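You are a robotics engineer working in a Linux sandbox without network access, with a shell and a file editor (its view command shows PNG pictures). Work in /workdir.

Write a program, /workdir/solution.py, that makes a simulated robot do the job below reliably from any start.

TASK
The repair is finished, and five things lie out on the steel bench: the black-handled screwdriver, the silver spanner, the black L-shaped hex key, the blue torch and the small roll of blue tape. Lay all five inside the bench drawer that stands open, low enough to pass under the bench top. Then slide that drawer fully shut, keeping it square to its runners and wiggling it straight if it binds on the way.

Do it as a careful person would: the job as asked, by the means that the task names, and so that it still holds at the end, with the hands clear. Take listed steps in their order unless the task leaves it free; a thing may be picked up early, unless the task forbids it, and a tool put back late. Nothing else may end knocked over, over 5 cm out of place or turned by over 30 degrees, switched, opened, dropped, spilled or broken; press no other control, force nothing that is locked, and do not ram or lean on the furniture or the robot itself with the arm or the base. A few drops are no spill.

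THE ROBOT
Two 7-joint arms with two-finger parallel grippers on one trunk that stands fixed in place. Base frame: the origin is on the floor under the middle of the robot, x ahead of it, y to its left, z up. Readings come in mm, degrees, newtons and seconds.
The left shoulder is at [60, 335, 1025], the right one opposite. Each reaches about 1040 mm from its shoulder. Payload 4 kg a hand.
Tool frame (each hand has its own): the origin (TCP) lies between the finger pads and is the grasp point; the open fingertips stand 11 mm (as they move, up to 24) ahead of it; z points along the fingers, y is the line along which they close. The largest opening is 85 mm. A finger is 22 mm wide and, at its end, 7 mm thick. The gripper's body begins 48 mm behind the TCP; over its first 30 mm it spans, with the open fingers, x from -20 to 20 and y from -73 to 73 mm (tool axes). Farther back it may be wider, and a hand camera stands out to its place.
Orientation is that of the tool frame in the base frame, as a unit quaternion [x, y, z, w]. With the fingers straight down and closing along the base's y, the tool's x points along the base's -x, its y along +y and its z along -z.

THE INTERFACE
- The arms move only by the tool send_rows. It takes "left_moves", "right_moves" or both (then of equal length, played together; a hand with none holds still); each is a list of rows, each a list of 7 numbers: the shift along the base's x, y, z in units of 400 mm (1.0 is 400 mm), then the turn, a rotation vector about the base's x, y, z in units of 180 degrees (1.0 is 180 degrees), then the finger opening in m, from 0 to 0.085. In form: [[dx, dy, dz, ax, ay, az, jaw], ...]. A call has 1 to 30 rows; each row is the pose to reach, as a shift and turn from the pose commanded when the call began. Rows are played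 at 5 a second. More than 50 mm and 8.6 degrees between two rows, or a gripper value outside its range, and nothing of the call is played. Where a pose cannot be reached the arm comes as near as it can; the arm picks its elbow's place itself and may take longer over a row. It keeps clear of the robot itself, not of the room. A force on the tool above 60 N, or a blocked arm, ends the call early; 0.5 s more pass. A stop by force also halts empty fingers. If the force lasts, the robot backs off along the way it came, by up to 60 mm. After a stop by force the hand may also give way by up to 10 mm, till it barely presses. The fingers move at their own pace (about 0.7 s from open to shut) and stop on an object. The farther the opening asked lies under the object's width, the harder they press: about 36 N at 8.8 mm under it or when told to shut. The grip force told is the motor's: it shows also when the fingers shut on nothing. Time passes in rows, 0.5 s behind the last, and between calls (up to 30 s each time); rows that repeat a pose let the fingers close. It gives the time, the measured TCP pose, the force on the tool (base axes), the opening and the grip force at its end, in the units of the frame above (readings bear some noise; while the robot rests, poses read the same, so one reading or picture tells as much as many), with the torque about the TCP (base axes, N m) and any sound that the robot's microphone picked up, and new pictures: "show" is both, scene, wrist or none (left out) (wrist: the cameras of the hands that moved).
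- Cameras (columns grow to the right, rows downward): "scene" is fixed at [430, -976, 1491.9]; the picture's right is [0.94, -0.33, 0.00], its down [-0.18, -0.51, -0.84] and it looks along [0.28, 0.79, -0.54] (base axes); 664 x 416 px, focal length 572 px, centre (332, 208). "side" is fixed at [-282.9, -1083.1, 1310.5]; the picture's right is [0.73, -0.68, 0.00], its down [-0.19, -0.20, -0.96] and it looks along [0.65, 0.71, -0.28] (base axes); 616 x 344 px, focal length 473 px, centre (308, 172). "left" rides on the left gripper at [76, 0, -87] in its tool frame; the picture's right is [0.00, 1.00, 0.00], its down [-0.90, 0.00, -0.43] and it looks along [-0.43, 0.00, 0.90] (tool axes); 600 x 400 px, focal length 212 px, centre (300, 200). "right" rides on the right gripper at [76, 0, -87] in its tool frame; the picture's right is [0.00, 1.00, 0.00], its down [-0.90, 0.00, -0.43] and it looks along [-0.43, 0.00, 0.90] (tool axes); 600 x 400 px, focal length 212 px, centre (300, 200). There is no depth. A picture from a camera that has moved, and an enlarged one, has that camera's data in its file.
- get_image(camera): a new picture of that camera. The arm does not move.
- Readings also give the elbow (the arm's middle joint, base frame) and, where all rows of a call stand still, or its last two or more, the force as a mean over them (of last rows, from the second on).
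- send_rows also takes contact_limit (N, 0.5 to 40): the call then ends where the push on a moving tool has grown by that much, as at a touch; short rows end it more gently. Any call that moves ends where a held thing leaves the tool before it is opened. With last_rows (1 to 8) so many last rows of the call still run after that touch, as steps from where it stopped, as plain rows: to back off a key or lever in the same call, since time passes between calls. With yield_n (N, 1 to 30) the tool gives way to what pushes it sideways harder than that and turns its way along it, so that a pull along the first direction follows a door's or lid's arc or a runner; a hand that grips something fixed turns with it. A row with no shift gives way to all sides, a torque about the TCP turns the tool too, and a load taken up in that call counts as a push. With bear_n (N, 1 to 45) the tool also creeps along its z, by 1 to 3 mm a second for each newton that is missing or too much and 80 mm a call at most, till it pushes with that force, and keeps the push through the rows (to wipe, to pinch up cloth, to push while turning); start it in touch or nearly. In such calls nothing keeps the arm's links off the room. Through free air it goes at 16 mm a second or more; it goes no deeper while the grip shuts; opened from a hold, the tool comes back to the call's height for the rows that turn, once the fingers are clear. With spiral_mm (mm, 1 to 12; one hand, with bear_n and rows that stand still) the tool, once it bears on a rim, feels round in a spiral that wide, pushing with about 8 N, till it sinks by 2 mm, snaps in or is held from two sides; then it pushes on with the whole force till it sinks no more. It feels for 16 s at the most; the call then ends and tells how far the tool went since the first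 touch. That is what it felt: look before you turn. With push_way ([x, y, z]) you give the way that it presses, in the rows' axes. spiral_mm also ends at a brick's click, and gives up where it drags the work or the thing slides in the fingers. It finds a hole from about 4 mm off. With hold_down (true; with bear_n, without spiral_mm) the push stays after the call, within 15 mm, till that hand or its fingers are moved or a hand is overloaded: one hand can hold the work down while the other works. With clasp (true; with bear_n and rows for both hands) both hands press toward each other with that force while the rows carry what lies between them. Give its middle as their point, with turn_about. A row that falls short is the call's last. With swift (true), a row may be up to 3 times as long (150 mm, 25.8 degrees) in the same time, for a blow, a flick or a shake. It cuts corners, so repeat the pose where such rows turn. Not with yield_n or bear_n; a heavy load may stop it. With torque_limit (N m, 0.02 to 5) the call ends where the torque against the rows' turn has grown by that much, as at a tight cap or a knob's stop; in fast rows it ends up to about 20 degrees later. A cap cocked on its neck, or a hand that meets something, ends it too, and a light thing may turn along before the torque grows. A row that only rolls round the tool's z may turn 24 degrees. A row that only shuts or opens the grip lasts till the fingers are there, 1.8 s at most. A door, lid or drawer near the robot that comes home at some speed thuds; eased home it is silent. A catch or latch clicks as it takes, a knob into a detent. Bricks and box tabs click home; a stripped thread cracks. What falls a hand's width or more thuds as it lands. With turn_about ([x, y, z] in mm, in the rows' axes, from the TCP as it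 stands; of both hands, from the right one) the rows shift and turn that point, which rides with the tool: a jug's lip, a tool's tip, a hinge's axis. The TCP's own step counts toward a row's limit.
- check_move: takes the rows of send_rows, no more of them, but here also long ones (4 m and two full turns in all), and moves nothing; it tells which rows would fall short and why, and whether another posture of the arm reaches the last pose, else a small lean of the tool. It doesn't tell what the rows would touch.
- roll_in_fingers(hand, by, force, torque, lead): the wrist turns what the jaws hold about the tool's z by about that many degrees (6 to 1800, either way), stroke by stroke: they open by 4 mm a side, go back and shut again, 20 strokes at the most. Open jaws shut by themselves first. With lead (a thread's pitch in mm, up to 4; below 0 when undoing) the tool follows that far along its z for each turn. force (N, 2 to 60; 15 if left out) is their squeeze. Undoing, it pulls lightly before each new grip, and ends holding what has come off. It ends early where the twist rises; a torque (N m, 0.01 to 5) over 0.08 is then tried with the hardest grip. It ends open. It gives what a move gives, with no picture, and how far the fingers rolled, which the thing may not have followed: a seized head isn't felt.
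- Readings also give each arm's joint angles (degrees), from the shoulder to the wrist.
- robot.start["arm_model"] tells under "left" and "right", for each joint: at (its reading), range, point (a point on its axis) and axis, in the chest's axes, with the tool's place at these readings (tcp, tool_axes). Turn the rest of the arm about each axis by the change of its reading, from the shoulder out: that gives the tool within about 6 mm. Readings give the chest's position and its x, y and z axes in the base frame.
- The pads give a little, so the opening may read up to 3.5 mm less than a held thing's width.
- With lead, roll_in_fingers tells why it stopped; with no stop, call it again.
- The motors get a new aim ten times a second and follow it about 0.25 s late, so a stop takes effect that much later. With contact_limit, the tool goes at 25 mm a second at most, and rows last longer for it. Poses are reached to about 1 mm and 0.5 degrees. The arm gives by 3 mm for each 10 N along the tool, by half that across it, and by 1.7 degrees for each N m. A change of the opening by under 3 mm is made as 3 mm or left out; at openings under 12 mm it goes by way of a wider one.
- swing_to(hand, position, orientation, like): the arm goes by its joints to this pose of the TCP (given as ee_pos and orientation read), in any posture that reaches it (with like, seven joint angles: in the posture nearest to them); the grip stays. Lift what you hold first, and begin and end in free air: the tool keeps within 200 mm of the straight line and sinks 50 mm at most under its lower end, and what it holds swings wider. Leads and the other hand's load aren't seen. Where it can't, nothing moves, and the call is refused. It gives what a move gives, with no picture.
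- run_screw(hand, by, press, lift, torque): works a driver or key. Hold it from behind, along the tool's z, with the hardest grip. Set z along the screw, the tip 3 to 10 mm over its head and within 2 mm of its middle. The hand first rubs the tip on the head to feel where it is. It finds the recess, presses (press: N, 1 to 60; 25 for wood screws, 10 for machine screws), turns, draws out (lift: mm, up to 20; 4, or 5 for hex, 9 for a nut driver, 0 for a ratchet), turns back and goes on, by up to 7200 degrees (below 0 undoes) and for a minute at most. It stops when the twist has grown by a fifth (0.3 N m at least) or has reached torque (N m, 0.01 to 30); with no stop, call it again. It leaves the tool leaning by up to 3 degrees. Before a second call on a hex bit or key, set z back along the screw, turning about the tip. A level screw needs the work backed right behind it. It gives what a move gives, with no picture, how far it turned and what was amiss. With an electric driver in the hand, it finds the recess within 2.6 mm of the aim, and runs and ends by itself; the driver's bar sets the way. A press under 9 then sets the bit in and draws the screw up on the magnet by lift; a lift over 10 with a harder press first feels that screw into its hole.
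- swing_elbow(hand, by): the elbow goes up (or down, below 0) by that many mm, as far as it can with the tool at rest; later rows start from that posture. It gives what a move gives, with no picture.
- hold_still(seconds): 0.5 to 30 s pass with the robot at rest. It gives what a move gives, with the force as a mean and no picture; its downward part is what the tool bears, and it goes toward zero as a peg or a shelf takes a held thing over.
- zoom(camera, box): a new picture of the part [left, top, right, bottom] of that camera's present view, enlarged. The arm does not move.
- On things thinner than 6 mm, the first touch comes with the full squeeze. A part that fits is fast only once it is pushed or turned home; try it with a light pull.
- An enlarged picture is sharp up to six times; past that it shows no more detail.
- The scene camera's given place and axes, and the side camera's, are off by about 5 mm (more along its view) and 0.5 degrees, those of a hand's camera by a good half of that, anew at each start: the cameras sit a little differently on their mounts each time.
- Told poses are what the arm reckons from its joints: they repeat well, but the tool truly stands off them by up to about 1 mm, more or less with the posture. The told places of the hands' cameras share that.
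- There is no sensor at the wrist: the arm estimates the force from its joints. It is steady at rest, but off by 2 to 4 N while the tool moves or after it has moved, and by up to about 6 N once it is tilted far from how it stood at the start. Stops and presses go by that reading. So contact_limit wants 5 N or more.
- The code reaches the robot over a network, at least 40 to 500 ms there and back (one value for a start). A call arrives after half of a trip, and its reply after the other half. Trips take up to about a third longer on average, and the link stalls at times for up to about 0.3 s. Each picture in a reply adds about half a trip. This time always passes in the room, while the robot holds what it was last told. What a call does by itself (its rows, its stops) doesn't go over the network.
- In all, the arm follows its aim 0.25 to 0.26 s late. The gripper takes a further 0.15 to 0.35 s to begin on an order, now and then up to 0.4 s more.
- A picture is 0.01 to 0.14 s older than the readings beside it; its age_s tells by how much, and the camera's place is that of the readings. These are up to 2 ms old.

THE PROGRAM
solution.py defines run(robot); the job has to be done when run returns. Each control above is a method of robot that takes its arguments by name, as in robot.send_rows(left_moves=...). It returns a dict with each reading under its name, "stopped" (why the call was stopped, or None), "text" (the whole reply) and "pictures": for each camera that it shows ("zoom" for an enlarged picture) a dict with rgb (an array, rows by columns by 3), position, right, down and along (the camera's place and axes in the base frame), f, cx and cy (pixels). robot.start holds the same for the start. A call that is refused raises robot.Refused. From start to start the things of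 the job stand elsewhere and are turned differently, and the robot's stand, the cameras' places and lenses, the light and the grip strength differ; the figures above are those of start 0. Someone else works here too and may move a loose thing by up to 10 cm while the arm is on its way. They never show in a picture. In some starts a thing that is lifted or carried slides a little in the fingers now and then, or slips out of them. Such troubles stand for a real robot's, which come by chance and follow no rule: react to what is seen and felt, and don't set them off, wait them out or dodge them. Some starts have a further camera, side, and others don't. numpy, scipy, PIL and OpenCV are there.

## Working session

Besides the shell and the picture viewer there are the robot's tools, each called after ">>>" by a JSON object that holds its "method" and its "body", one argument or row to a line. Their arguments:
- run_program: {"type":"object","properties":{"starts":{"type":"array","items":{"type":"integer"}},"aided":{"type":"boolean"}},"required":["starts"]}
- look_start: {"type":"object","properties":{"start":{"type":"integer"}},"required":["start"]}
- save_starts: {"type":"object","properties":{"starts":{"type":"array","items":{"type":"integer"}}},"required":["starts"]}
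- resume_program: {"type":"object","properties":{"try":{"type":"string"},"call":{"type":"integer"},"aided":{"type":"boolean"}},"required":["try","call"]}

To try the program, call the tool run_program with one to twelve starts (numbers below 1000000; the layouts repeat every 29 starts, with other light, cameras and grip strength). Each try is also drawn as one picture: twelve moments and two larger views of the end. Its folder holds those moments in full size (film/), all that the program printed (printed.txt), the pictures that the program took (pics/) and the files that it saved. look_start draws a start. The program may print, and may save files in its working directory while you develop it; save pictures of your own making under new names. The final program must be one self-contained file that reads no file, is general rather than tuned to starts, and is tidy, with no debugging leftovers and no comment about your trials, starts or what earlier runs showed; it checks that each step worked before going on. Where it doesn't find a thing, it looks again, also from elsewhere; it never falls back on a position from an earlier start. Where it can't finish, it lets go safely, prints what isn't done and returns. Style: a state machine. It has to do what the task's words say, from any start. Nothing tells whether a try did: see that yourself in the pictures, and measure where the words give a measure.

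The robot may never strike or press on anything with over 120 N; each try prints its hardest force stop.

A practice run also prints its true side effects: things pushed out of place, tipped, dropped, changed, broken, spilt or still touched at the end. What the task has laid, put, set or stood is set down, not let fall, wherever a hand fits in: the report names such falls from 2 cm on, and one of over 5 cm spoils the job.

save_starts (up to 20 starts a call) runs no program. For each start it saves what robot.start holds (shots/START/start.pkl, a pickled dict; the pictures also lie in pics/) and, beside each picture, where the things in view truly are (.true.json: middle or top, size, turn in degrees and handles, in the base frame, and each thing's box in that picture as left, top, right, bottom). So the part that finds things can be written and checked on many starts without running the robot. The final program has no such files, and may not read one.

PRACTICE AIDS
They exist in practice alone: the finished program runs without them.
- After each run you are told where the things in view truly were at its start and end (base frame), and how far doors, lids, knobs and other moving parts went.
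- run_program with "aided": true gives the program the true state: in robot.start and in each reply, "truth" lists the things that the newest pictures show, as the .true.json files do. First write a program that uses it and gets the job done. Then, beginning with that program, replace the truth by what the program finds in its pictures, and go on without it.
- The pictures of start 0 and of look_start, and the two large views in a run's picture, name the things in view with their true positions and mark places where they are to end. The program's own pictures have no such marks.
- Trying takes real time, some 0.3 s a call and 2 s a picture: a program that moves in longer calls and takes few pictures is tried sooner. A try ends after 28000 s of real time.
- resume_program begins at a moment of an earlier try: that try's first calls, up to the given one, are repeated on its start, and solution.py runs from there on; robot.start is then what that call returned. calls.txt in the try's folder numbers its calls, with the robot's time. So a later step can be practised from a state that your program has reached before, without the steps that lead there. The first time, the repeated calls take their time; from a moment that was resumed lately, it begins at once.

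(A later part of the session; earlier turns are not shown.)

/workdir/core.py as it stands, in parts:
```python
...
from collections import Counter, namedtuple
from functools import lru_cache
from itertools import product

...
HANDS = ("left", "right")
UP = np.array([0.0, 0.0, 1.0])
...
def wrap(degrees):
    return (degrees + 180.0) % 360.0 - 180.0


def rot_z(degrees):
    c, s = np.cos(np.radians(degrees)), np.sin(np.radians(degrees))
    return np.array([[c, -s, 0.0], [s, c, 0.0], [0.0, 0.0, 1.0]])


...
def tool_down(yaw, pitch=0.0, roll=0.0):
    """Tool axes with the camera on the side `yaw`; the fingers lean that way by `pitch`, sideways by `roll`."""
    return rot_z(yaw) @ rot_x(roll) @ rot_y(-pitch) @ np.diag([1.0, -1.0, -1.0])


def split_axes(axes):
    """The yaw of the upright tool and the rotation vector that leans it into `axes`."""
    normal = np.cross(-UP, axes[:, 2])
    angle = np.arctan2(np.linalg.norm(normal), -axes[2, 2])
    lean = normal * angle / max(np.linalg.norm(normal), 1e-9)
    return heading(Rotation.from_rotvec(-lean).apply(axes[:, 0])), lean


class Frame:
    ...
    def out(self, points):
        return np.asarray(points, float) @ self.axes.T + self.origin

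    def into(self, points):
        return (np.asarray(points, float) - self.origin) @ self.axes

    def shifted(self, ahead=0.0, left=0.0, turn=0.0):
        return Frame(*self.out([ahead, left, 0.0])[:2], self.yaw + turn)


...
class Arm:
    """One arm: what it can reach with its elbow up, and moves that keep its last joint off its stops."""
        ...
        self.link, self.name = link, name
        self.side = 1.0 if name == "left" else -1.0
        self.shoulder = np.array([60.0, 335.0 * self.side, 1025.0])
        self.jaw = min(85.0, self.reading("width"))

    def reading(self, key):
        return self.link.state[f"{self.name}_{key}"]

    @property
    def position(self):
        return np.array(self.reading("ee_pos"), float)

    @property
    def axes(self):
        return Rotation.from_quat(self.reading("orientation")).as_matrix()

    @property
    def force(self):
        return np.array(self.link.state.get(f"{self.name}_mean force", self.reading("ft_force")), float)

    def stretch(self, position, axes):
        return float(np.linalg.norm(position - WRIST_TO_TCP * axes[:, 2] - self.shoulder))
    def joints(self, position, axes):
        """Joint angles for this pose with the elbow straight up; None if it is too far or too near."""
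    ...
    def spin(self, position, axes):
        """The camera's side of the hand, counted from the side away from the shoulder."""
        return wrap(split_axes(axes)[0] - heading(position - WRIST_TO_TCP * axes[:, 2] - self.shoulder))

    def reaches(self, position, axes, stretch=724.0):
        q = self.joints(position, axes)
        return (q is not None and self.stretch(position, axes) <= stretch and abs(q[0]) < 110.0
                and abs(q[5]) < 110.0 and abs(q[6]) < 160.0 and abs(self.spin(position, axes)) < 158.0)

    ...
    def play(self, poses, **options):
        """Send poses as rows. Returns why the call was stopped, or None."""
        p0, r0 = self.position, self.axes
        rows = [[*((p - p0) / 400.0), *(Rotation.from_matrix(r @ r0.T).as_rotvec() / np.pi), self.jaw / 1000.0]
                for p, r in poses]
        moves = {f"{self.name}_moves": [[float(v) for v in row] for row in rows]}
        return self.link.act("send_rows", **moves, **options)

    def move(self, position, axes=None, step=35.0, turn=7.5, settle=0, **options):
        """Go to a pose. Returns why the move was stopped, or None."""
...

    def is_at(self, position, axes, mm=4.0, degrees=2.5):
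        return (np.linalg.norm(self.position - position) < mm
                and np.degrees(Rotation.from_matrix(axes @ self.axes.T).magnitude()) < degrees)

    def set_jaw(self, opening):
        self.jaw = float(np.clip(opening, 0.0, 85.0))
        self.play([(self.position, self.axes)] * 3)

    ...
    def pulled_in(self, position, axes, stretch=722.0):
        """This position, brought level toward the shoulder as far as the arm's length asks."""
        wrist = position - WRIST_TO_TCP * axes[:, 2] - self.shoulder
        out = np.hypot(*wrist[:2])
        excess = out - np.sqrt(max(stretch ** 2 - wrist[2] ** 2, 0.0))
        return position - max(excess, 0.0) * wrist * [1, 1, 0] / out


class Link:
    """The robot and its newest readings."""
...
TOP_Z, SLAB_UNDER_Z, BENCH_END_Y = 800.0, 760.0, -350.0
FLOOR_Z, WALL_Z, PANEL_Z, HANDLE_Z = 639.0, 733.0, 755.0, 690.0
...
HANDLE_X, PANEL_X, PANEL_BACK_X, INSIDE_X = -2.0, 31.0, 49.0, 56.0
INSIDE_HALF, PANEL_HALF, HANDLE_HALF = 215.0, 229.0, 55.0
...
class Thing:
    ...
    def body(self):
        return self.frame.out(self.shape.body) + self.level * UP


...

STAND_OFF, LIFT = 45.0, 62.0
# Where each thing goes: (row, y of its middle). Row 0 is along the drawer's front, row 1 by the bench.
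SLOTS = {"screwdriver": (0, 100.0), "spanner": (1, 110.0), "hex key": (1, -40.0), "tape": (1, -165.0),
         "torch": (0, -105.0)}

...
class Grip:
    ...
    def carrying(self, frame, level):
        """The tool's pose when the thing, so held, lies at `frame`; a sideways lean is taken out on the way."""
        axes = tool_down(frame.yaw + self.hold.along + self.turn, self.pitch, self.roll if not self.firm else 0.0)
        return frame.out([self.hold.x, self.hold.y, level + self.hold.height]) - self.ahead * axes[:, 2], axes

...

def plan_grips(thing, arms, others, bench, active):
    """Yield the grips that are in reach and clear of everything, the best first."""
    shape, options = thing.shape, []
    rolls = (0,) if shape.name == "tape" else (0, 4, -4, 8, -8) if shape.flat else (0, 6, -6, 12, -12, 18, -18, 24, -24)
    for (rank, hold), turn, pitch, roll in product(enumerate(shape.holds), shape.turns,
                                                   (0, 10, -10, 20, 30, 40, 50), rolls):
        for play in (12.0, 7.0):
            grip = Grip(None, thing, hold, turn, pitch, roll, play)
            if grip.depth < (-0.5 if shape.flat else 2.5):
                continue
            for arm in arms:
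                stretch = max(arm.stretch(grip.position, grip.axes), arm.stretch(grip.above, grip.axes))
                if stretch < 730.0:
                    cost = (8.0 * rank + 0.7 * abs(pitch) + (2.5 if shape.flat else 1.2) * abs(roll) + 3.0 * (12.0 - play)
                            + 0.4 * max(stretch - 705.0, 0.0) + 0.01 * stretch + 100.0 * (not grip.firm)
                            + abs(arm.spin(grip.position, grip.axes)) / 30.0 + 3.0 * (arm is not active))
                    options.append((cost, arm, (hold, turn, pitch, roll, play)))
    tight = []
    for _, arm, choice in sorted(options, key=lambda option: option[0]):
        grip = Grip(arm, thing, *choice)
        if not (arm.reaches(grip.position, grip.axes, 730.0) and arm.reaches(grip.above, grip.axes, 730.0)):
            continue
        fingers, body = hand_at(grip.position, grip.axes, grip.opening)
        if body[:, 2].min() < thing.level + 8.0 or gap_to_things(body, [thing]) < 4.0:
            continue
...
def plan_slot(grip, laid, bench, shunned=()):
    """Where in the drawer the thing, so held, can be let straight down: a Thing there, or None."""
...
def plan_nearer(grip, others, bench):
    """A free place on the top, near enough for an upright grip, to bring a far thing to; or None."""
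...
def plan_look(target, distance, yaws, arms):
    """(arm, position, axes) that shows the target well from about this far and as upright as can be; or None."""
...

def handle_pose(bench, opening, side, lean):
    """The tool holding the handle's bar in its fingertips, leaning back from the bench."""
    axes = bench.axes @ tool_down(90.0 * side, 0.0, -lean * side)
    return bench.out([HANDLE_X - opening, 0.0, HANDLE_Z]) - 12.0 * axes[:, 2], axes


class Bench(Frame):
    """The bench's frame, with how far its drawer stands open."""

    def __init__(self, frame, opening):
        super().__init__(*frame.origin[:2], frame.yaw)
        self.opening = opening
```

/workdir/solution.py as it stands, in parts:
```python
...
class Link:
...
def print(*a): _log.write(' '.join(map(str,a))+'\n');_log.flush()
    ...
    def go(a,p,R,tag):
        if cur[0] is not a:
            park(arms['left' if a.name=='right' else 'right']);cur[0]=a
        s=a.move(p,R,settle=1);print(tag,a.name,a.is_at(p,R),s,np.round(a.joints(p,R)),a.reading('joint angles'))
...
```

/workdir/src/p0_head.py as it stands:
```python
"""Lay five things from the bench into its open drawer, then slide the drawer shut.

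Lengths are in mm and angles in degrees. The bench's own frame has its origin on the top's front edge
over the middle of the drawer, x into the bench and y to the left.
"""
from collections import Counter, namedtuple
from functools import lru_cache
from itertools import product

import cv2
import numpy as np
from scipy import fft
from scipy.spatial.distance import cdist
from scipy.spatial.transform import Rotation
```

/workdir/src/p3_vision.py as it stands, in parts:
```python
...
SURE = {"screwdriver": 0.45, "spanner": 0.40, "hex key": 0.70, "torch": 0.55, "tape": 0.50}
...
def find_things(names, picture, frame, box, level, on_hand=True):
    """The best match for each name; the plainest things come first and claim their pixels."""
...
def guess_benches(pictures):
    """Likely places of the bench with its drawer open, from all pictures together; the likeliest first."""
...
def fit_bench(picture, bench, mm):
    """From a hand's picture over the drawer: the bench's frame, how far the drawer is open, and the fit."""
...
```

```bash
cd /workdir && cat > src/p5_job.py <<'E'
# ---------------------------------------------------------------- the job

ORDER = ("screwdriver", "spanner", "hex key", "tape", "torch")
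TOP_BOX = np.array([-10.0, 490.0, BENCH_END_Y - 5.0, 600.0])
# Views of the top: x and y of the spot looked at, the distance, and the camera's side.
STATIONS = ((220, -150, 400, 0), (220, 230, 400, 0), (120, 40, 330, 90), (330, -220, 330, -90), (300, 400, 330, 0),
            (350, 60, 330, 0), (100, -240, 300, 90), (100, 330, 300, -90))
TRAVEL_Z = 905.0
HALF_WAY = 130.0
BENCH_SURE = 0.17
MOST_TRIES = 8


class Job:
    """The state machine. Each state is a method that checks its own result and returns the next state."""

    def __init__(self, robot):
        self.link = Link(robot)
        self.arms = [Arm(self.link, name) for name in HANDS]
        self.arm = None
        self.bench = None
        self.lying, self.laid = {}, {}
        self.name = self.grip = self.place = None
        self.holding = self.shut = False
        self.tries, self.misses = Counter(), Counter()
        self.shunned = []
        self.stations = cycle(STATIONS)

    def run(self):
        state = self.find_bench
        while state is not None:
            state = self.enter(state)

    def enter(self, state):
        try:
            return state()
        except self.link.robot.Refused as refusal:
            print(f"Refused in {state.__name__}: {refusal}")
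            return None if state == self.finish else self.finish

    def spent(self, what, most):
        """Count one more try of something; True once there were too many."""
        self.tries[what] += 1
        return self.tries[what] > most

    # ------------------------------------------------------------ moving and looking

    @property
    def arms_by_turn(self):
        return sorted(self.arms, key=lambda arm: arm is not self.arm)

    def rise(self, arm):
        if arm.position[2] < TRAVEL_Z - 5.0:
            arm.move(arm.pulled_in(np.append(arm.position[:2], TRAVEL_Z), arm.axes))

    def park(self, arm):
        position, axes = arm.shoulder + rot_z(65.0 * arm.side) @ [360.0, 0.0, 50.0], tool_down(65.0 * arm.side)
        if not arm.is_at(position, axes, 30.0, 20.0):
            self.rise(arm)
            arm.move(position, axes)

    def travel(self, arm, position, axes, jaw=85.0):
        """Take the empty hand to a pose, passing over the things, with the other arm parked. True if it got there."""
        if arm is not self.arm:
            self.park(next(other for other in self.arms if other is not arm))
            self.arm = arm
        self.rise(arm)
        arm.jaw = jaw
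        if position[2] < TRAVEL_Z:
            arm.move(arm.pulled_in(np.append(position[:2], TRAVEL_Z), axes), axes)
        arm.move(position, axes, settle=1)
        if not arm.is_at(position, axes):
            arm.move(position, axes, settle=2)
        return arm.is_at(position, axes)

    def look(self, target, distance, yaws, arms=None):
        """A hand's picture of the target, or None if no hand gets there."""
        view = plan_look(target, distance, yaws, arms or self.arms_by_turn)
        if view is None:
            return None
        self.travel(*view)
        return self.link.picture(self.arm.name)

    def look_at_drawer(self, bench, side, arms=None):
        return self.look(bench.out([-110.0, 0.0, 750.0]), 330.0, [bench.yaw + 90.0 * side], arms)

    def measure_bench(self, guess):
        """The bench from two opposite views of its drawer, whose camera errors cancel; None if it isn't there."""
        fits = []
        for side in (1, -1):
            picture = self.look_at_drawer(guess, side, [self.arm] if fits else None)
            if picture is not None:
                frame, opening, score = fit_bench(picture, guess, 30.0)
                if score < BENCH_SURE:
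                    return None
                fits.append([*guess.into(frame.origin)[:2], wrap(frame.yaw - guess.yaw), opening])
        if not fits:
            return None
        *pose, opening = np.mean(fits, 0)
        return Bench(guess.shifted(*pose), opening)

    def spot_on_top(self, picture, box=TOP_BOX):
        """The things not yet in the drawer that this picture shows on the top."""
        if picture is None:
            return {}
        found = find_things([name for name in ORDER if name not in self.laid], picture, self.bench, box, TOP_Z)
        return {name: thing for name, thing in found.items() if thing.score >= SURE[name]}

    def spot_in_drawer(self, picture, names):
        if picture is None:
            return {}
        box = (INSIDE_X - self.bench.opening, 20.0, -INSIDE_HALF, INSIDE_HALF)
        found = find_things(names, picture, self.bench, box, FLOOR_Z)
        return {name: thing for name, thing in found.items() if thing.score >= SURE[name] - 0.1}

    def plan(self, name):
        """A grip for this thing and the place it goes to with that grip, or None."""
        others = [thing for other, thing in self.lying.items() if other != name]
        grips = plan_grips(self.lying[name], self.arms, others, self.bench, self.arm, self.misses)
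        for grip in islice(grips, 30):
            if grip.firm:
                place = plan_slot(grip, list(self.laid.values()), self.bench, self.shunned)
            else:
                place = plan_nearer(grip, others, self.bench)
            if place is not None:
                return grip, place
        return None

    def still_holds(self):
        self.holding = self.holding and self.arm.reading("width") > max(1.5, 0.4 * self.grip.hold.width)
        return self.holding

    # ------------------------------------------------------------ states: finding

    def find_bench(self):
        if self.spent("find bench", 4):
            return self.finish
        pictures = self.link.robot.start["pictures"]
        if self.tries["find bench"] > 1:
            for arm in self.arms:
                turn = arm.side * (60.0 - 20.0 * self.tries["find bench"])
                self.rise(arm)
                arm.move(arm.shoulder + rot_z(turn) @ [380.0, 0.0, 120.0], tool_down(turn, 20.0))
            self.arm = None
            pictures = {camera: self.link.picture(camera) for camera in pictures}
        for guess in guess_benches(pictures):
            self.bench = self.measure_bench(guess)
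            if self.bench is not None:
                return self.survey
        return self.find_bench

    def survey(self):
        """Look over the top from one more place."""
        missing = [name for name in ORDER if name not in self.lying and name not in self.laid]
        if not missing or self.spent("survey", 5 * len(STATIONS)):
            return self.choose
        x, y, distance, yaw = next(self.stations)
        picture = self.look(self.bench.out([x, y, TOP_Z]), distance, [self.bench.yaw + yaw, self.bench.yaw - yaw])
        for name, thing in self.spot_on_top(picture).items():
            if name not in self.lying or thing.score > self.lying[name].score:
                self.lying[name] = thing
        return self.survey

    def choose(self):
        """Take the next thing that has room for the fingers; tight ones wait for their neighbours to go."""
        if len(self.laid) == len(ORDER):
            return self.check_drawer
        tight = None
        for name in ORDER:
            plan = self.plan(name) if name in self.lying and self.tries[name] < MOST_TRIES else None
            if plan is not None and plan[0].gap >= 7.0:
                self.name, (self.grip, self.place) = name, plan
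                return self.inspect
            if plan is not None and (tight is None or plan[0].gap > tight[1][0].gap):
                tight = name, plan
        if tight is None:
            return self.finish
        self.name, (self.grip, self.place) = tight
        return self.inspect

    def inspect(self):
        """Look at the chosen thing from near by and plan its grip afresh."""
        if self.spent(self.name, MOST_TRIES):
            return self.choose
        before, yaw = self.lying[self.name], split_axes(self.grip.axes)[0]
        arms = sorted(self.arms, key=lambda arm: arm is not self.grip.arm)
        picture = self.look(before.middle, 230.0, [yaw, yaw + 180.0, yaw + 90.0, yaw - 90.0], arms)
        x, y, _ = self.bench.into(before.middle)
        box = np.clip([x - 190.0, x + 190.0, y - 190.0, y + 190.0], TOP_BOX[[0, 0, 2, 2]], TOP_BOX[[1, 1, 3, 3]])
        found = self.spot_on_top(picture, box)
        self.lying.update({name: thing for name, thing in found.items() if thing.slant < 45.0 or name == self.name})
        if self.name not in found:
            del self.lying[self.name]
            return self.survey
        plan = self.plan(self.name)
        if plan is None:
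            return self.choose
        self.grip, self.place = plan
        return self.inspect if np.linalg.norm(found[self.name].middle - before.middle) > 45.0 else self.approach

    # ------------------------------------------------------------ states: moving one thing

    def approach(self):
        """Bring the open fingers over the thing and see that it still lies between them."""
        grip = self.grip
        if not self.travel(grip.arm, grip.above, grip.axes):
            self.misses[grip.key] += 2
            return self.inspect
        seen = refit(grip.thing, self.link.picture(self.arm.name))
        if seen.score < 0.6 * SURE[self.name]:
            return self.inspect
        return self.grasp

    def grasp(self):
        arm, grip = self.arm, self.grip
        arm.set_jaw(grip.opening)
        if arm.feel_to(grip.position, grip.axes, 10.0) < 2.5:
            arm.set_jaw(0.0)
            if abs(arm.reading("width") + 1.5 - grip.hold.width) < 3.0 + 0.1 * grip.hold.width:
                self.holding = True
                return self.carry
            arm.set_jaw(grip.opening)
        self.misses[grip.key] += 1
        arm.move(grip.above, grip.axes, step=15.0)
        return self.inspect

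    def carry(self):
        """Take the thing over its place, keeping over the top or the drawer all the way."""
        arm, grip = self.arm, self.grip
        others = [thing for name, thing in self.lying.items() if name != self.name]
        for position, axes, step in plan_carry(grip, self.place, others, self.bench):
            arm.move(position, axes, step=step, turn=6.0)
            if not self.still_holds():
                return self.recover
        return self.set_down

    def set_down(self):
        arm, grip = self.arm, self.grip
        position, axes = grip.carrying(self.place.frame, self.place.level)
        over = arm.position
        short = arm.feel_to(position, axes, 8.0)
        if not self.still_holds():
            return self.recover
        if short > 15.0 and self.place.level == FLOOR_Z and not self.spent(("set down", self.name), 3):
            arm.move(over, axes, step=15.0)
            self.shunned.append(self.bench.into(self.place.middle)[:2])
            self.place = plan_slot(grip, list(self.laid.values()), self.bench, self.shunned) or self.place
            position, axes = grip.carrying(self.place.frame, FLOOR_Z)
            arm.move(np.append(position[:2], over[2]), axes, step=20.0)
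            return self.set_down if self.still_holds() else self.recover
        arm.set_jaw(grip.release)
        self.holding, self.shunned = False, []
        arm.move(arm.position + 40.0 * UP, step=10.0)
        self.rise(arm)
        if self.place.level == TOP_Z:
            self.lying[self.name] = self.place
            return self.choose
        del self.lying[self.name]
        self.laid[self.name] = self.place
        return self.confirm

    def confirm(self):
        """See how the things lie in the drawer now."""
        side = np.sign(wrap(split_axes(self.arm.axes)[0] - self.bench.yaw))
        picture = self.look_at_drawer(self.bench, side)
        self.laid.update(self.spot_in_drawer(picture, list(self.laid)))
        return self.choose

    def recover(self):
        """The thing has left the fingers: find where it came to rest."""
        print(f"The {self.name} slipped out of the fingers; looking for it.")
        lost_at = self.bench.into(self.arm.position)
        self.arm.set_jaw(self.grip.release)
        self.rise(self.arm)
        del self.lying[self.name]
        if lost_at[0] < 150.0:
            for side in (1, -1):
                found = self.spot_in_drawer(self.look_at_drawer(self.bench, side), [*self.laid, self.name])
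                self.laid.update(found)
                if self.name in found:
                    return self.choose
        target = self.bench.out([max(lost_at[0], 60.0), lost_at[1], TOP_Z])
        self.lying.update(self.spot_on_top(self.look(target, 330.0, self.bench.yaw + np.array([0.0, 90.0, -90.0]))))
        return self.survey

    # ------------------------------------------------------------ states: shutting the drawer

    def check_drawer(self):
        return self.push_panel

    def slide(self, pose_at, goal):
        """Slide the held drawer in to the opening `goal`, wiggling where it binds. True if it got there."""
        arm, bench = self.arm, self.bench
        for _ in range(6):
            before = arm.position
            arm.move(*pose_at(goal), step=4.0, contact_limit=20.0)
            bench.opening -= (bench.into(arm.position) - bench.into(before))[0]
            if np.linalg.norm(arm.position - pose_at(goal)[0]) < 5.0:
                bench.opening = goal
                return True
            self.wiggle(*pose_at(bench.opening + 4.0))
        return False

    def wiggle(self, position, axes):
        across = self.bench.axes[:, 1]
        poses = [(position + 2.0 * k * across, rot_z(2.5 * k) @ axes) for k in (0, 1, 1, 0, -1, -1, 0, 1, 0, -1, 0)]
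        self.arm.play(poses)

    def push_panel(self):
        """Take the drawer's front by the middle of its top edge and slide it half way in."""
        bench = self.bench
        if bench.opening < HALF_WAY + 15.0:
            return self.push_handle
        choice = plan_push(self.arms_by_turn, lambda side, opening: panel_pose(bench, opening, side), bench.opening, HALF_WAY)
        if choice is None or self.spent("panel", 3):
            return self.finish
        arm, pose_at = choice
        position, axes = pose_at(bench.opening)
        self.travel(arm, position + 60.0 * UP, axes, 55.0)
        if arm.feel_to(position, axes, 10.0) < 4.0:
            arm.set_jaw(0.0)
            if 12.0 < arm.reading("width") < 32.0:
                self.slide(pose_at, HALF_WAY)
            arm.set_jaw(45.0)
        self.rise(arm)
        return self.push_panel

    def push_handle(self):
        """Take the handle by its middle and ease the drawer home."""
        bench = self.bench
        choice = plan_push(self.arms_by_turn, lambda side, opening: handle_pose(bench, opening, side), bench.opening, 0.0)
        if choice is None or self.spent("handle", 3):
            return self.finish
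        arm, pose_at = choice
        position, axes = pose_at(bench.opening)
        self.travel(arm, position - 60.0 * axes[:, 2], axes, 32.0)
        if arm.feel_to(position, axes, 10.0) < 4.0:
            arm.set_jaw(0.0)
            if 5.0 < arm.reading("width") < 18.0 and self.slide(pose_at, min(bench.opening, 60.0)) and self.slide(pose_at, 14.0):
                stopped = arm.move(*pose_at(-9.0), step=1.3, contact_limit=12.0)
                bench.opening = float((bench.into(pose_at(0.0)[0]) - bench.into(arm.position))[0])
                self.shut = bool(stopped) and bench.opening < 5.0
            arm.set_jaw(28.0)
        arm.move(arm.position - 70.0 * arm.axes[:, 2], step=12.0)
        self.rise(arm)
        return self.finish if self.shut else self.push_handle

    def finish(self):
        """Put down what is held, take the hands clear and tell what is left undone."""
        for arm in self.arms_by_turn:
            self.park(arm)
        undone = [f"the {name} is not in the drawer" for name in ORDER if name not in self.laid]
        undone += [] if self.shut else ["the drawer is not shut"]
        print("Not done: " + "; ".join(undone) + "." if undone else "All five things are in the drawer and it is shut.")
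        return None


def run(robot):
    Job(robot).run()
E
python3 - <<'E'
s=open('src/p0_head.py').read()
s=s.replace("from itertools import product","from itertools import cycle, islice, product").replace("from functools import lru_cache","from functools import lru_cache, partial")
open('src/p0_head.py','w').write(s)
s=open('src/p1_arm.py').read()
s=s.replace('''    def is_at(self''','''    def feel_to(self, position, axes, newtons):
        """Go slowly to a pose, stopping at a touch. Returns how far short of it the tool is."""
        way = position - self.position
        way /= max(np.linalg.norm(way), 1e-9)
        for _ in range(4):
            before = self.position
            if (position - before) @ way > 14.0:
                stopped = self.move(position - 8.0 * way, axes, step=5.0, contact_limit=newtons)
            else:
                stopped = self.move(position, axes, step=2.0, settle=1, contact_limit=newtons)
                if not stopped:
                    break
            if stopped and (self.force @ way < -0.6 * newtons or (position - self.position) @ way < 2.0):
                break
        return float((position - self.position) @ way)

    def is_at(self''')
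open('src/p1_arm.py','w').write(s)
s=open('src/p4_plan.py').read()
s=s.replace('''SLOTS = {"screwdriver": (0, 100.0), "spanner": (1, 110.0), "hex key": (1, -40.0), "tape": (1, -165.0),
         "torch": (0, -105.0)}''','''SLOTS = {"screwdriver": (0, 90.0), "spanner": (1, 102.0), "hex key": (1, -48.0), "tape": (1, -156.0),
         "torch": (0, -108.0)}''')
s=s.replace('''    @property
    def release(self):''','''    @property
    def key(self):
        return self.thing.shape.name, self.hold.x, self.turn

    @property
    def release(self):''')
s=s.replace("def plan_grips(thing, arms, others, bench, active):","def plan_grips(thing, arms, others, bench, active, misses):")
s=s.replace("+ abs(arm.spin(grip.position, grip.axes)) / 30.0 + 3.0 * (arm is not active))","+ abs(arm.spin(grip.position, grip.axes)) / 30.0 + 3.0 * (arm is not active)\n                            + 6.0 * misses[grip.key])")
a=s.index("def handle_pose");b=s.index("class Bench")
s=s[:a]+'''def plan_carry(grip, place, others, bench):
    """Legs (position, axes, mm a row) from the grip to over the place, no higher than the things on the way ask."""
    arm = grip.arm
    end, end_axes = grip.carrying(place.frame, TOP_Z)
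    start = grip.position + (TOP_Z - grip.thing.level) * UP
    stops = [(start, grip.axes), (end, end_axes)]
    if place.level < grip.thing.level:
        edge = bench.out([70.0, np.clip(bench.into(end)[1], -150.0, 150.0), end[2]])
        stops[1:1] = [(edge, grip.axes), (edge, end_axes)]
    track = np.vstack([np.linspace(a, b, 20) for (a, _), (b, _) in zip(stops, stops[1:])])[:, :2]
    sweep_radius = grip.thing.shape.reach + abs(grip.hold.x) + 20.0
    tops = [other.body[:, 2].max() - TOP_Z for other in others if cdist(track, other.body[:, :2]).min() < sweep_radius]
    lift = max([14.0] + tops) + LIFT_MARGIN
    legs = [(arm.pulled_in(position + lift * UP, axes, 730.0), axes, 25.0) for position, axes in stops]
    legs[0] = (*legs[0][:2], 10.0)
    return legs


def panel_pose(bench, side, opening):
    """The tool holding the drawer's front by the middle of its top edge."""
    return bench.out([PANEL_X + 12.0 - opening, 0.0, PANEL_Z - 15.0]), bench.axes @ tool_down(90.0 * side)


def handle_pose(bench, side, opening):
    """The tool holding the handle's bar in its fingertips; it leans back farther as it nears the bench."""
    axes = bench.axes @ tool_down(90.0 * side, 0.0, -side * np.interp(opening, [60.0, 130.0], [55.0, 35.0]))
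    return bench.out([HANDLE_X - opening, 0.0, HANDLE_Z]) - 12.0 * axes[:, 2], axes


def plan_push(pose_of, bench, arms, goal):
    """(arm, its pose for each opening) that can slide the drawer to the opening `goal`; or None."""
    options = []
    for (rank, arm), side in product(enumerate(arms), (1, -1)):
        poses = [pose_of(bench, side, opening) for opening in np.linspace(bench.opening, goal, 5)]
        if all(arm.reaches(*pose) for pose in poses):
            strain = max(np.abs(arm.joints(*pose)[[0, 5, 6]] * [1.0, 1.0, 0.6]).max() for pose in poses)
            options.append((strain + 10.0 * rank, arm, partial(pose_of, bench, side)))
    return min(options, key=lambda option: option[0])[1:] if options else None


'''+s[b:]
s=s.replace("STAND_OFF, LIFT = 45.0, 62.0","STAND_OFF, LIFT, LIFT_MARGIN = 45.0, 62.0, 18.0")
open('src/p4_plan.py','w').write(s)
s=open('src/p5_job.py').read()
s=s.replace("plan_push(self.arms_by_turn, lambda side, opening: panel_pose(bench, opening, side), bench.opening, HALF_WAY)","plan_push(panel_pose, bench, self.arms_by_turn, HALF_WAY)")
s=s.replace("plan_push(self.arms_by_turn, lambda side, opening: handle_pose(bench, opening, side), bench.opening, 0.0)","plan_push(handle_pose, bench, self.arms_by_turn, 0.0)")
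open('src/p5_job.py','w').write(s)
E
cat > src/x_log.py <<'E'


import pickle, time, traceback
_log = open('log.txt', 'w')
def L(*a): _log.write(' '.join(map(str, a)) + '\n'); _log.flush()
TN = {'screwdriver':'cross screwdriver','spanner':'spanner','hex key':'hex key','tape':'insulating tape','torch':'torch'}
class Proxy:
    def __init__(s, r):
        s.r = r; s.start = r.start; s.Refused = r.Refused; s.n = 0; s.T = {}; s.job = None; s.state = ''; s.upd(r.start)
    def upd(s, o):
        for t in o.get('truth') or []: s.T[t['name']] = t
    def __getattr__(s, k):
        f = getattr(s.r, k)
        def g(**kw):
            s.n += 1
            try: o = f(**kw)
            except s.Refused as e:
                L('  REFUSED', s.n, k, e); raise
            s.upd(o); j = s.job
            if k in ('get_image', 'zoom'):
                p = list(o['pictures'].values())[0]
                b = j.bench
                pickle.dump(dict(pic=p, truth=dict(s.T), fresh=[t['name'] for t in o.get('truth') or []], state=s.state, name=j.name, laid=list(j.laid), bench=b and (*b.origin[:2], b.yaw, b.opening)), open(f'p{s.n:03d}_{s.state}.pkl', 'wb'))
                L('  ', s.n, k)
            else:
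                h = 'left' if 'left_moves' in kw or kw.get('hand') == 'left' else 'right'
                p = np.array(o[h + '_ee_pos']); p = j.bench.into(p) if j.bench else p
                rows = kw.get(h + '_moves', [])
                L('  ', s.n, f"t{o['time_s']:.0f}", k[:5], h[0], len(rows), kw.get('contact_limit', ''), p.round(1), 'w', o[h + '_width'], 'F', o[h + '_ft_force'], 'q3', o[h + '_joint angles'][2], o['stopped'] or '', o.get('heard') or '')
            return o
        return g
class Dev(Job):
    def enter(s, st):
        r = s.link.robot; r.state = st.__name__; t = time.process_time()
        L('STATE', st.__name__, s.name or '')
        nx = super().enter(st)
        if st.__name__ in ('inspect', 'survey', 'confirm', 'recover', 'check_drawer'):
            o = []
            for n, th in list(s.lying.items()) + list(s.laid.items()):
                tr = r.T.get(TN[n]); e = th.frame.into(np.array(tr['centre'])).round(0)[:2] if tr else ''
                o.append(f"{n[:2]}{'*' if n in s.laid else ''} {th.score:.2f} {s.bench.into(th.middle)[:2].round(0)} {e}")
            L('  SEEN', ' | '.join(o))
        if st.__name__ == 'inspect' and s.grip:
            g = s.grip; L('  GRIP', g.arm.name, 'hold', g.hold.x, 'turn', g.turn, 'pitch', g.pitch, 'roll', g.roll, 'open', g.opening, 'firm', g.firm, 'gap', round(g.gap), 'pos', s.bench.into(g.position).round(1), 'place', s.bench.into(s.place.middle).round(), round(wrap(s.place.frame.yaw - s.bench.yaw)))
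        if time.process_time() - t > 4: L('  CPU', round(time.process_time() - t, 1))
        return nx
_refit = refit
def refit(thing, picture):
    t = _refit(thing, picture); L('  REFIT', round(t.score, 2), thing.frame.into(t.frame.origin)[:2].round(1), round(wrap(t.frame.yaw - thing.frame.yaw), 1)); return t
def run(robot):
    r = Proxy(robot); j = Dev(r); r.job = j
    try: j.run()
    except Exception:
        L(traceback.format_exc()); raise
E
cat > build.sh <<'E'
cd /workdir
cat src/p0_head.py src/p1_arm.py src/p2_model.py src/p3_vision.py src/p4_plan.py src/p5_job.py > core.py
if [ "$1" = final ]; then cp core.py solution.py; else cat core.py src/x_log.py > solution.py; fi
python3 -c "import core"
E
sh build.sh
```

```text
(no output)
```

>>> {"method": "run_program", "body": {
  "starts": [0],
  "aided": true
}}

```text
start 0: the program ran to its end; ended at 611 s after 243 calls; force stops 0; side effects: none; picture: runs/009_start0/film.png
truly, at the start (base frame, mm): hex key middle [772.0, -339.0, 803.0], turned 117.0 degrees; inside of the right bench drawer top [670.0, -48.0, 639.0], turned -90.0 degrees; cross screwdriver middle [900.0, 219.0, 815.0], turned -82.0 degrees; spanner middle [707.0, 35.0, 804.0], turned -60.0 degrees; insulating tape middle [752.0, 197.0, 809.0], turned 30.0 degrees; torch middle [969.0, -189.0, 822.0], turned 165.0 degrees; right bench drawer middle [568.0, -48.0, 673.0], slid to 260.0 (shut 0.0, open 340.0)
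truly, at the end (base frame, mm): hex key middle [859.0, -99.0, 642.0], turned -91.0 degrees; cross screwdriver middle [795.0, 38.0, 654.0], turned 92.0 degrees; spanner middle [844.0, 52.0, 643.0], turned -90.0 degrees; insulating tape middle [811.0, -164.0, 648.0], turned 135.0 degrees; torch middle [798.0, -85.0, 685.0], turned -91.0 degrees; right bench drawer middle [828.0, -48.0, 673.0], slid to 0.0 (shut 0.0, open 340.0)
truly, parts that move: right bench drawer slides from 0 (shut) to 340 (open) mm: 260 at the start, 0 to 260 on the way, 0 at the end
All five things are in the drawer and it is shut.
```

```bash
cd /workdir && cut -c1-190 runs/009_start0/log.txt | head -150
```

```text
STATE find_bench 
   1 t4 send_ r 16  [ 212.3 -661.1 1075.2] w 85.1 F [0.1, 1.8, -0.9] q3 2.0  
   2 t9 send_ l 19  [ 484.2   69.2 1037.4] w 85.1 F [-1.0, 0.2, 0.8] q3 -1.4  
   3 t14 send_ l 19  [549.9 -54.1 986.3] w 85.1 F [-1.5, -0.4, 0.0] q3 25.3  
   4 get_image
   5 t18 send_ l 13  [550.6 -43.5 986.9] w 85.1 F [-0.8, -1.5, 0.5] q3 8.1  
   6 t21 send_ l 13  [550.  -34.4 986.7] w 85.1 F [-0.6, 0.2, -0.4] q3 -10.0  
   7 get_image
STATE survey 
   8 t26 send_ l 12  [-286.5  377.9 1032.1] w 85.1 F [-0.2, 0.0, -0.3] q3 9.7  
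   9 t28 send_ l 11  [-448.6  709.8 1074.4] w 85.1 F [-0.7, 0.2, -0.1] q3 48.2  
   10 t32 send_ r 11  [-148.1 -380.4 1081.5] w 85.1 F [0.3, 1.3, -0.3] q3 -22.3  
   11 t35 send_ r 11  [ 120.8 -167.  1088.3] w 85.1 F [-1.1, 1.2, -0.5] q3 -23.9  
   12 get_image
  SEEN to 0.90 [ 312. -136.] [0. 2.] | ta 0.71 [ 92. 248.] [ 1. -1.] | sc 0.63 [238. 260.] [-10.   4.] | he 0.91 [ 113. -285.] [-4. -0.]
STATE survey 
   13 t43 send_ r 11  [-173.3 -399.8 1081.7] w 85.1 F [0.1, 0.2, -0.7] q3 -21.5  
   14 t46 send_ r 10  [-445.2 -612.8 1074.6] w 85.1 F [1.7, 0.7, -0.2] q3 2.6  
   15 t49 send_ l 11  [-150.2  469.8 1081.6] w 85.1 F [-0.9, -0.2, 0.1] q3 23.9  
   16 t53 send_ l 11  [ 121.4  247.8 1088.7] w 85.1 F [-0.4, 0.9, -0.6] q3 16.2  
   17 get_image
  SEEN to 0.90 [ 312. -136.] [0. 2.] | ta 0.92 [ 94. 249.] [-1. -2.] | sc 0.88 [238. 275.] [5. 3.] | he 0.93 [ 115. -280.] [-8.  4.]
STATE survey 
   18 t60 send_ l 14  [  46.    65.4 1022.7] w 85.1 F [-0.2, 0.5, 0.7] q3 29.3  
   19 get_image
  SEEN to 0.90 [ 312. -136.] [0. 2.] | ta 0.92 [ 94. 249.] [-1. -2.] | sc 0.88 [238. 275.] [5. 3.] | he 0.93 [ 115. -280.] [-8.  4.] | sp 0.68 [49. 82.] [-3.  1.]
STATE survey 
  SEEN to 0.90 [ 312. -136.] [0. 2.] | ta 0.92 [ 94. 249.] [-1. -2.] | sc 0.88 [238. 275.] [5. 3.] | he 0.93 [ 115. -280.] [-8.  4.] | sp 0.68 [49. 82.] [-3.  1.]
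STATE choose 
STATE inspect screwdriver
   20 t68 send_ l 13  [124.5 197.4 979.5] w 85.1 F [-1.1, 0.0, 0.3] q3 9.8  
   21 t71 send_ l 12  [189.2 312.  943.6] w 85.1 F [-0.4, 0.0, 0.4] q3 -3.8  
   22 get_image
  SEEN to 0.90 [ 312. -136.] [0. 2.] | ta 0.95 [ 98. 251.] [-5. -3.] | sc 0.89 [240. 276.] [6. 0.] | he 0.93 [ 115. -280.] [-8.  4.] | sp 0.68 [49. 82.] [-3.  1.]
  GRIP left hold -10.0 turn 0.0 pitch 0 roll 24 open 41.0 firm False gap 99 pos [230.7 285.  833.9] place [ 90. 330. 815.] -135
STATE approach screwdriver
   23 t74 send_ l 2  [212.6 283.1 904.3] w 85.1 F [-0.6, -1.0, -0.5] q3 0.3  
   24 t76 send_ l 2  [212.9 282.5 875.2] w 85.1 F [-0.9, 0.5, 0.1] q3 0.3  
   25 get_image
  REFIT 0.78 [1.5 0.8] 0.3
STATE grasp screwdriver
   26 t78 send_ l 3  [212.9 282.5 875.7] w 41.6 F [-1.3, -0.2, 0.0] q3 0.3  
   27 t81 send_ l 8 10.0 [227.1 284.9 840.6] w 41.6 F [-1.4, 1.6, 0.2] q3 0.2  
   28 t82 send_ l 5 10.0 [230.5 285.3 834.5] w 41.6 F [-1.6, 0.2, 0.4] q3 0.2  
   29 t84 send_ l 3  [230.7 285.2 834. ] w 27.1 F [-0.6, -0.7, 1.5] q3 0.3  
STATE carry screwdriver
   30 t86 send_ l 4  [230.8 285.4 871. ] w 27.1 F [-0.8, 0.6, -0.1] q3 0.0  
   31 t88 send_ l 9  [ 90.8 342.1 871.4] w 27.1 F [-0.4, -1.1, -0.8] q3 -24.6  
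STATE set_down screwdriver
   32 t90 send_ l 6 8.0 [ 91.2 343.2 841.7] w 27.1 F [-0.4, 0.1, -1.1] q3 -24.5  
   33 t92 send_ l 5 8.0 [ 91.4 343.  833.9] w 27.1 F [-0.4, -0.4, -0.4] q3 -24.5  
   34 t94 send_ l 3  [ 91.5 343.  833.9] w 38.4 F [-0.5, -0.5, 0.5] q3 -24.5  
   35 t96 send_ l 4  [ 91.6 343.3 874.8] w 38.4 F [0.9, -0.6, 0.0] q3 -25.1  
   36 t97 send_ l 1  [ 91.7 343.  904. ] w 38.4 F [-0.7, 0.2, 0.3] q3 -25.4  
STATE choose screwdriver
STATE inspect screwdriver
   37 t100 send_ l 13  [ 79.1 324.5 929.4] w 85.1 F [-1.1, -0.8, 1.1] q3 2.5  
   38 t104 send_ l 13  [ 69.1 309.4 953.8] w 85.1 F [-1.3, -0.3, -0.2] q3 20.5  
   39 get_image
  SEEN to 0.90 [ 312. -136.] [0. 2.] | ta 0.91 [ 92. 251.] [ 1. -4.] | sc 0.85 [ 88. 328.] [2. 2.] | he 0.93 [ 115. -280.] [-8.  4.] | sp 0.68 [49. 82.] [-3.  1.]
  GRIP left hold -46.0 turn 180.0 pitch 10 roll 0 open 57.0 firm True gap 99 pos [117.6 360.2 826.9] place [-120.   87.  654.] 90
STATE approach screwdriver
   40 t107 send_ l 3  [113.1 354.1 904.8] w 85.1 F [-0.3, -1.1, 0.4] q3 24.0  
   41 t108 send_ l 2  [111.1 354.9 871.5] w 85.1 F [-1.4, -0.5, 0.8] q3 25.9  
   42 get_image
  REFIT 0.83 [-1.8 -0.7] 0.1
STATE grasp screwdriver
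   43 t111 send_ l 3  [111.4 354.9 871.4] w 57.3 F [-0.6, -0.5, 0.2] q3 25.9  
   44 t113 send_ l 8 10.0 [116.9 359.5 834.8] w 57.3 F [-0.6, -0.2, 0.1] q3 25.2  
   45 t115 send_ l 5 10.0 [116.9 358.8 827. ] w 57.3 F [-0.8, -1.2, -0.2] q3 25.4  
   46 t117 send_ l 3  [117.4 359.8 826.8] w 33.1 F [-1.0, -1.2, 0.0] q3 25.3  
STATE carry screwdriver
   47 t118 send_ l 4  [117.4 360.6 864.3] w 33.1 F [-0.3, 0.5, -1.4] q3 25.1  
   48 t122 send_ l 13  [ 50.8  54.4 863.4] w 33.1 F [-0.6, -0.4, -1.9] q3 25.6  
   49 t125 send_ l 12  [ 55.2  50.8 865. ] w 33.1 F [-1.5, -0.6, 0.2] q3 14.3  
   50 t128 send_ l 12  [ 58.3  48.2 862.1] w 33.1 F [-0.9, -0.5, -1.8] q3 3.4  
   51 t131 send_ l 8  [-120.5   43.1  864.7] w 33.1 F [0.8, -0.3, -1.3] q3 5.1  
STATE set_down screwdriver
   52 t135 send_ l 20 8.0 [-119.7   42.7  767. ] w 33.1 F [1.1, -0.1, 0.9] q3 2.6  
   53 t140 send_ l 19 8.0 [-119.8   43.6  673.6] w 33.1 F [1.3, -0.1, -0.9] q3 1.2  
   54 t142 send_ l 5 8.0 [-119.8   42.4  666.4] w 33.1 F [1.2, -0.5, 0.2] q3 0.5  
   55 t144 send_ l 3  [-120.2   42.6  666.3] w 43.9 F [0.4, -0.3, -0.2] q3 0.4  
   56 t145 send_ l 4  [-119.9   42.5  706.4] w 43.9 F [0.0, -0.3, 0.3] q3 1.0  
   57 t147 send_ l 6  [-120.4   42.4  905.4] w 43.9 F [0.5, 0.4, -0.6] q3 4.3  
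STATE confirm screwdriver
   58 t149 send_ l 4  [-110.4   10.5  985.3] w 85.1 F [-0.4, 0.1, 0.3] q3 8.6  
   59 get_image
  SEEN to 0.90 [ 312. -136.] [0. 2.] | ta 0.91 [ 92. 251.] [ 1. -4.] | he 0.93 [ 115. -280.] [-8.  4.] | sp 0.68 [49. 82.] [-3.  1.] | sc* 0.92 [-120.   85.] [3. 2.]
STATE choose screwdriver
STATE inspect spanner
   60 t152 send_ l 6  [ 23.6 113.6 940.9] w 85.1 F [0.6, 0.2, 0.2] q3 14.9  
   61 get_image
  SEEN to 0.90 [ 312. -136.] [0. 2.] | ta 0.91 [ 92. 251.] [ 1. -4.] | he 0.93 [ 115. -280.] [-8.  4.] | sp 0.68 [49. 88.] [ 2. -2.] | sc* 0.92 [-120.   85.] [3. 2.]
  GRIP left hold 6.0 turn 0.0 pitch 10 roll 0 open 37.0 firm True gap 99 pos [ 50.3  86.1 825.8] place [-75. 105. 644.] -90
STATE approach spanner
   62 t154 send_ l 2  [ 46.5  91.8 904.6] w 85.1 F [-1.1, 0.1, -0.3] q3 11.8  
   63 t156 send_ l 2  [ 46.   93.7 869.9] w 85.1 F [0.1, -1.1, -0.2] q3 11.0  
   64 get_image
  REFIT 0.7 [ 0.5 -0.7] 0.1
STATE grasp spanner
   65 t158 send_ l 3  [ 46.   93.7 870.4] w 37.3 F [0.2, -1.2, -0.1] q3 11.0  
   66 t160 send_ l 8 10.0 [ 49.5  86.4 832.7] w 37.3 F [-0.2, -0.7, 1.3] q3 10.6  
   67 t162 send_ l 5 10.0 [ 50.1  86.5 826.1] w 37.3 F [-0.7, -1.8, 0.6] q3 10.5  
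   68 t164 send_ l 3  [ 50.4  87.  826.5] w 13.6 F [-0.3, 0.3, 1.2] q3 10.2  
STATE carry spanner
   69 t166 send_ l 4  [ 50.4  85.8 857.9] w 13.6 F [-0.2, -0.4, -0.6] q3 10.5  
   70 t167 send_ l 2  [ 69.8 103.3 857.1] w 13.6 F [0.3, -0.9, -0.2] q3 10.2  
   71 t169 send_ l 5  [ 69.4 101.7 859. ] w 13.6 F [0.3, -1.1, 0.3] q3 4.5  
   72 t172 send_ l 6  [-73.5 103.1 857.6] w 13.6 F [0.8, 0.3, -0.6] q3 4.6  
STATE set_down spanner
   73 t177 send_ l 19 8.0 [-75.5 103.1 762.2] w 13.6 F [0.4, -0.1, 0.3] q3 3.8  
   74 t182 send_ l 18 8.0 [-74.3 103.1 673. ] w 13.6 F [-0.4, -0.5, -0.2] q3 1.9  
   75 t184 send_ l 6 8.0 [-74.8 103.3 665.9] w 13.6 F [-0.2, 0.5, 0.0] q3 1.1  
   76 t186 send_ l 3  [-74.9 103.3 664.7] w 24.4 F [-0.1, -0.8, 0.4] q3 1.1  
   77 t187 send_ l 4  [-74.9 103.6 704.8] w 24.4 F [-1.2, -0.2, 0.1] q3 1.5  
   78 t190 send_ l 6  [-75.1 103.4 904.5] w 24.4 F [-1.0, -0.1, 0.0] q3 4.2  
STATE confirm spanner
   79 t192 send_ l 5  [-109.6   10.4  986.3] w 85.1 F [-0.7, 0.2, -1.2] q3 10.1  
   80 get_image
  SEEN to 0.90 [ 312. -136.] [0. 2.] | ta 0.91 [ 92. 251.] [ 1. -4.] | he 0.93 [ 115. -280.] [-8.  4.] | sc* 0.92 [-120.   85.] [2. 2.] | sp* 0.64 [-73. 102.] [ 1. -1.]
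STATE choose spanner
STATE inspect hex key
   81 t197 send_ l 12  [-286.9  375.3 1033.1] w 85.1 F [-1.5, -0.8, -0.3] q3 32.1  
   82 t201 send_ l 11  [-447.8  709.5 1075.1] w 85.1 F [0.8, -0.2, 0.6] q3 69.5  
   83 t206 send_ r 20  [  90.1 -252.7  939.5] w 85.1 F [0.1, 1.1, -0.2] q3 -12.1  
   84 get_image
  SEEN to 0.90 [ 312. -136.] [0. 2.] | ta 0.91 [ 92. 251.] [ 1. -4.] | he 0.91 [ 115. -286.] [-2.  0.] | sc* 0.92 [-120.   85.] [2. 2.] | sp* 0.64 [-73. 102.] [ 1. -1.]
  GRIP right hold 8.0 turn 180.0 pitch 10 roll 0 open 30.0 firm True gap 99 pos [ 122.6 -268.8  825.7] place [-60. -45. 642.] -90
STATE approach hex key
   85 t209 send_ r 2  [ 118.7 -262.3  904.9] w 85.1 F [0.1, 1.9, -0.2] q3 -7.1  
   86 t210 send_ r 2  [ 118.1 -262.5  870.6] w 85.1 F [0.4, 1.5, 1.1] q3 -6.8  
   87 get_image
  REFIT 0.94 [-0.8 -0. ] 0.1
STATE grasp hex key
   88 t212 send_ r 3  [ 117.9 -262.5  870.1] w 30.4 F [0.4, 1.1, 0.8] q3 -6.8  
   89 t215 send_ r 8 10.0 [ 122.4 -267.3  833.3] w 30.4 F [0.2, 1.1, -0.4] q3 -9.1  
   90 t217 send_ r 5 10.0 [ 122.1 -268.6  825.8] w 30.4 F [0.9, 1.2, 0.6] q3 -9.0  
   91 t219 send_ r 3  [ 123.5 -268.5  830.8] w 0.0 F [-0.5, 0.9, 4.5] q3 -9.2  
   92 t221 send_ r 3  [ 123.5 -268.5  831. ] w 29.9 F [0.0, 0.3, -0.5] q3 -9.2  
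   93 t222 send_ r 3  [ 118.4 -262.1  865.4] w 29.9 F [-0.2, 1.3, -1.4] q3 -8.9  
STATE inspect hex key
   94 t223 send_ r 2  [ 117.8 -261.6  905. ] w 29.9 F [0.5, 0.4, -1.5] q3 -8.7  
   95 t225 send_ r 3  [  89.6 -260.1  939.4] w 85.1 F [-0.2, 0.7, -0.6] q3 -13.3  
   96 get_image
  SEEN to 0.90 [ 312. -136.] [0. 2.] | ta 0.91 [ 92. 251.] [ 1. -4.] | he 0.92 [ 116. -285.] [-2.  0.] | sc* 0.92 [-120.   85.] [2. 2.] | sp* 0.64 [-73. 102.] [ 1. -1.]
  GRIP right hold 8.0 turn 0.0 pitch -10 roll 0 open 30.0 firm True gap 99 pos [ 124.7 -268.   825.7] place [-60. -51. 642.] -90
STATE approach hex key
   97 t229 send_ r 12  [ 105.4 -260.4  922.8] w 85.1 F [0.0, 1.1, -0.1] q3 -22.1  
   98 t232 send_ r 12  [ 120.5 -262.1  904.8] w 85.1 F [-0.3, 1.7, -0.1] q3 -30.4  
   99 t234 send_ r 2  [ 120.8 -260.2  869. ] w 85.1 F [0.6, 0.2, -0.3] q3 -29.8  
```

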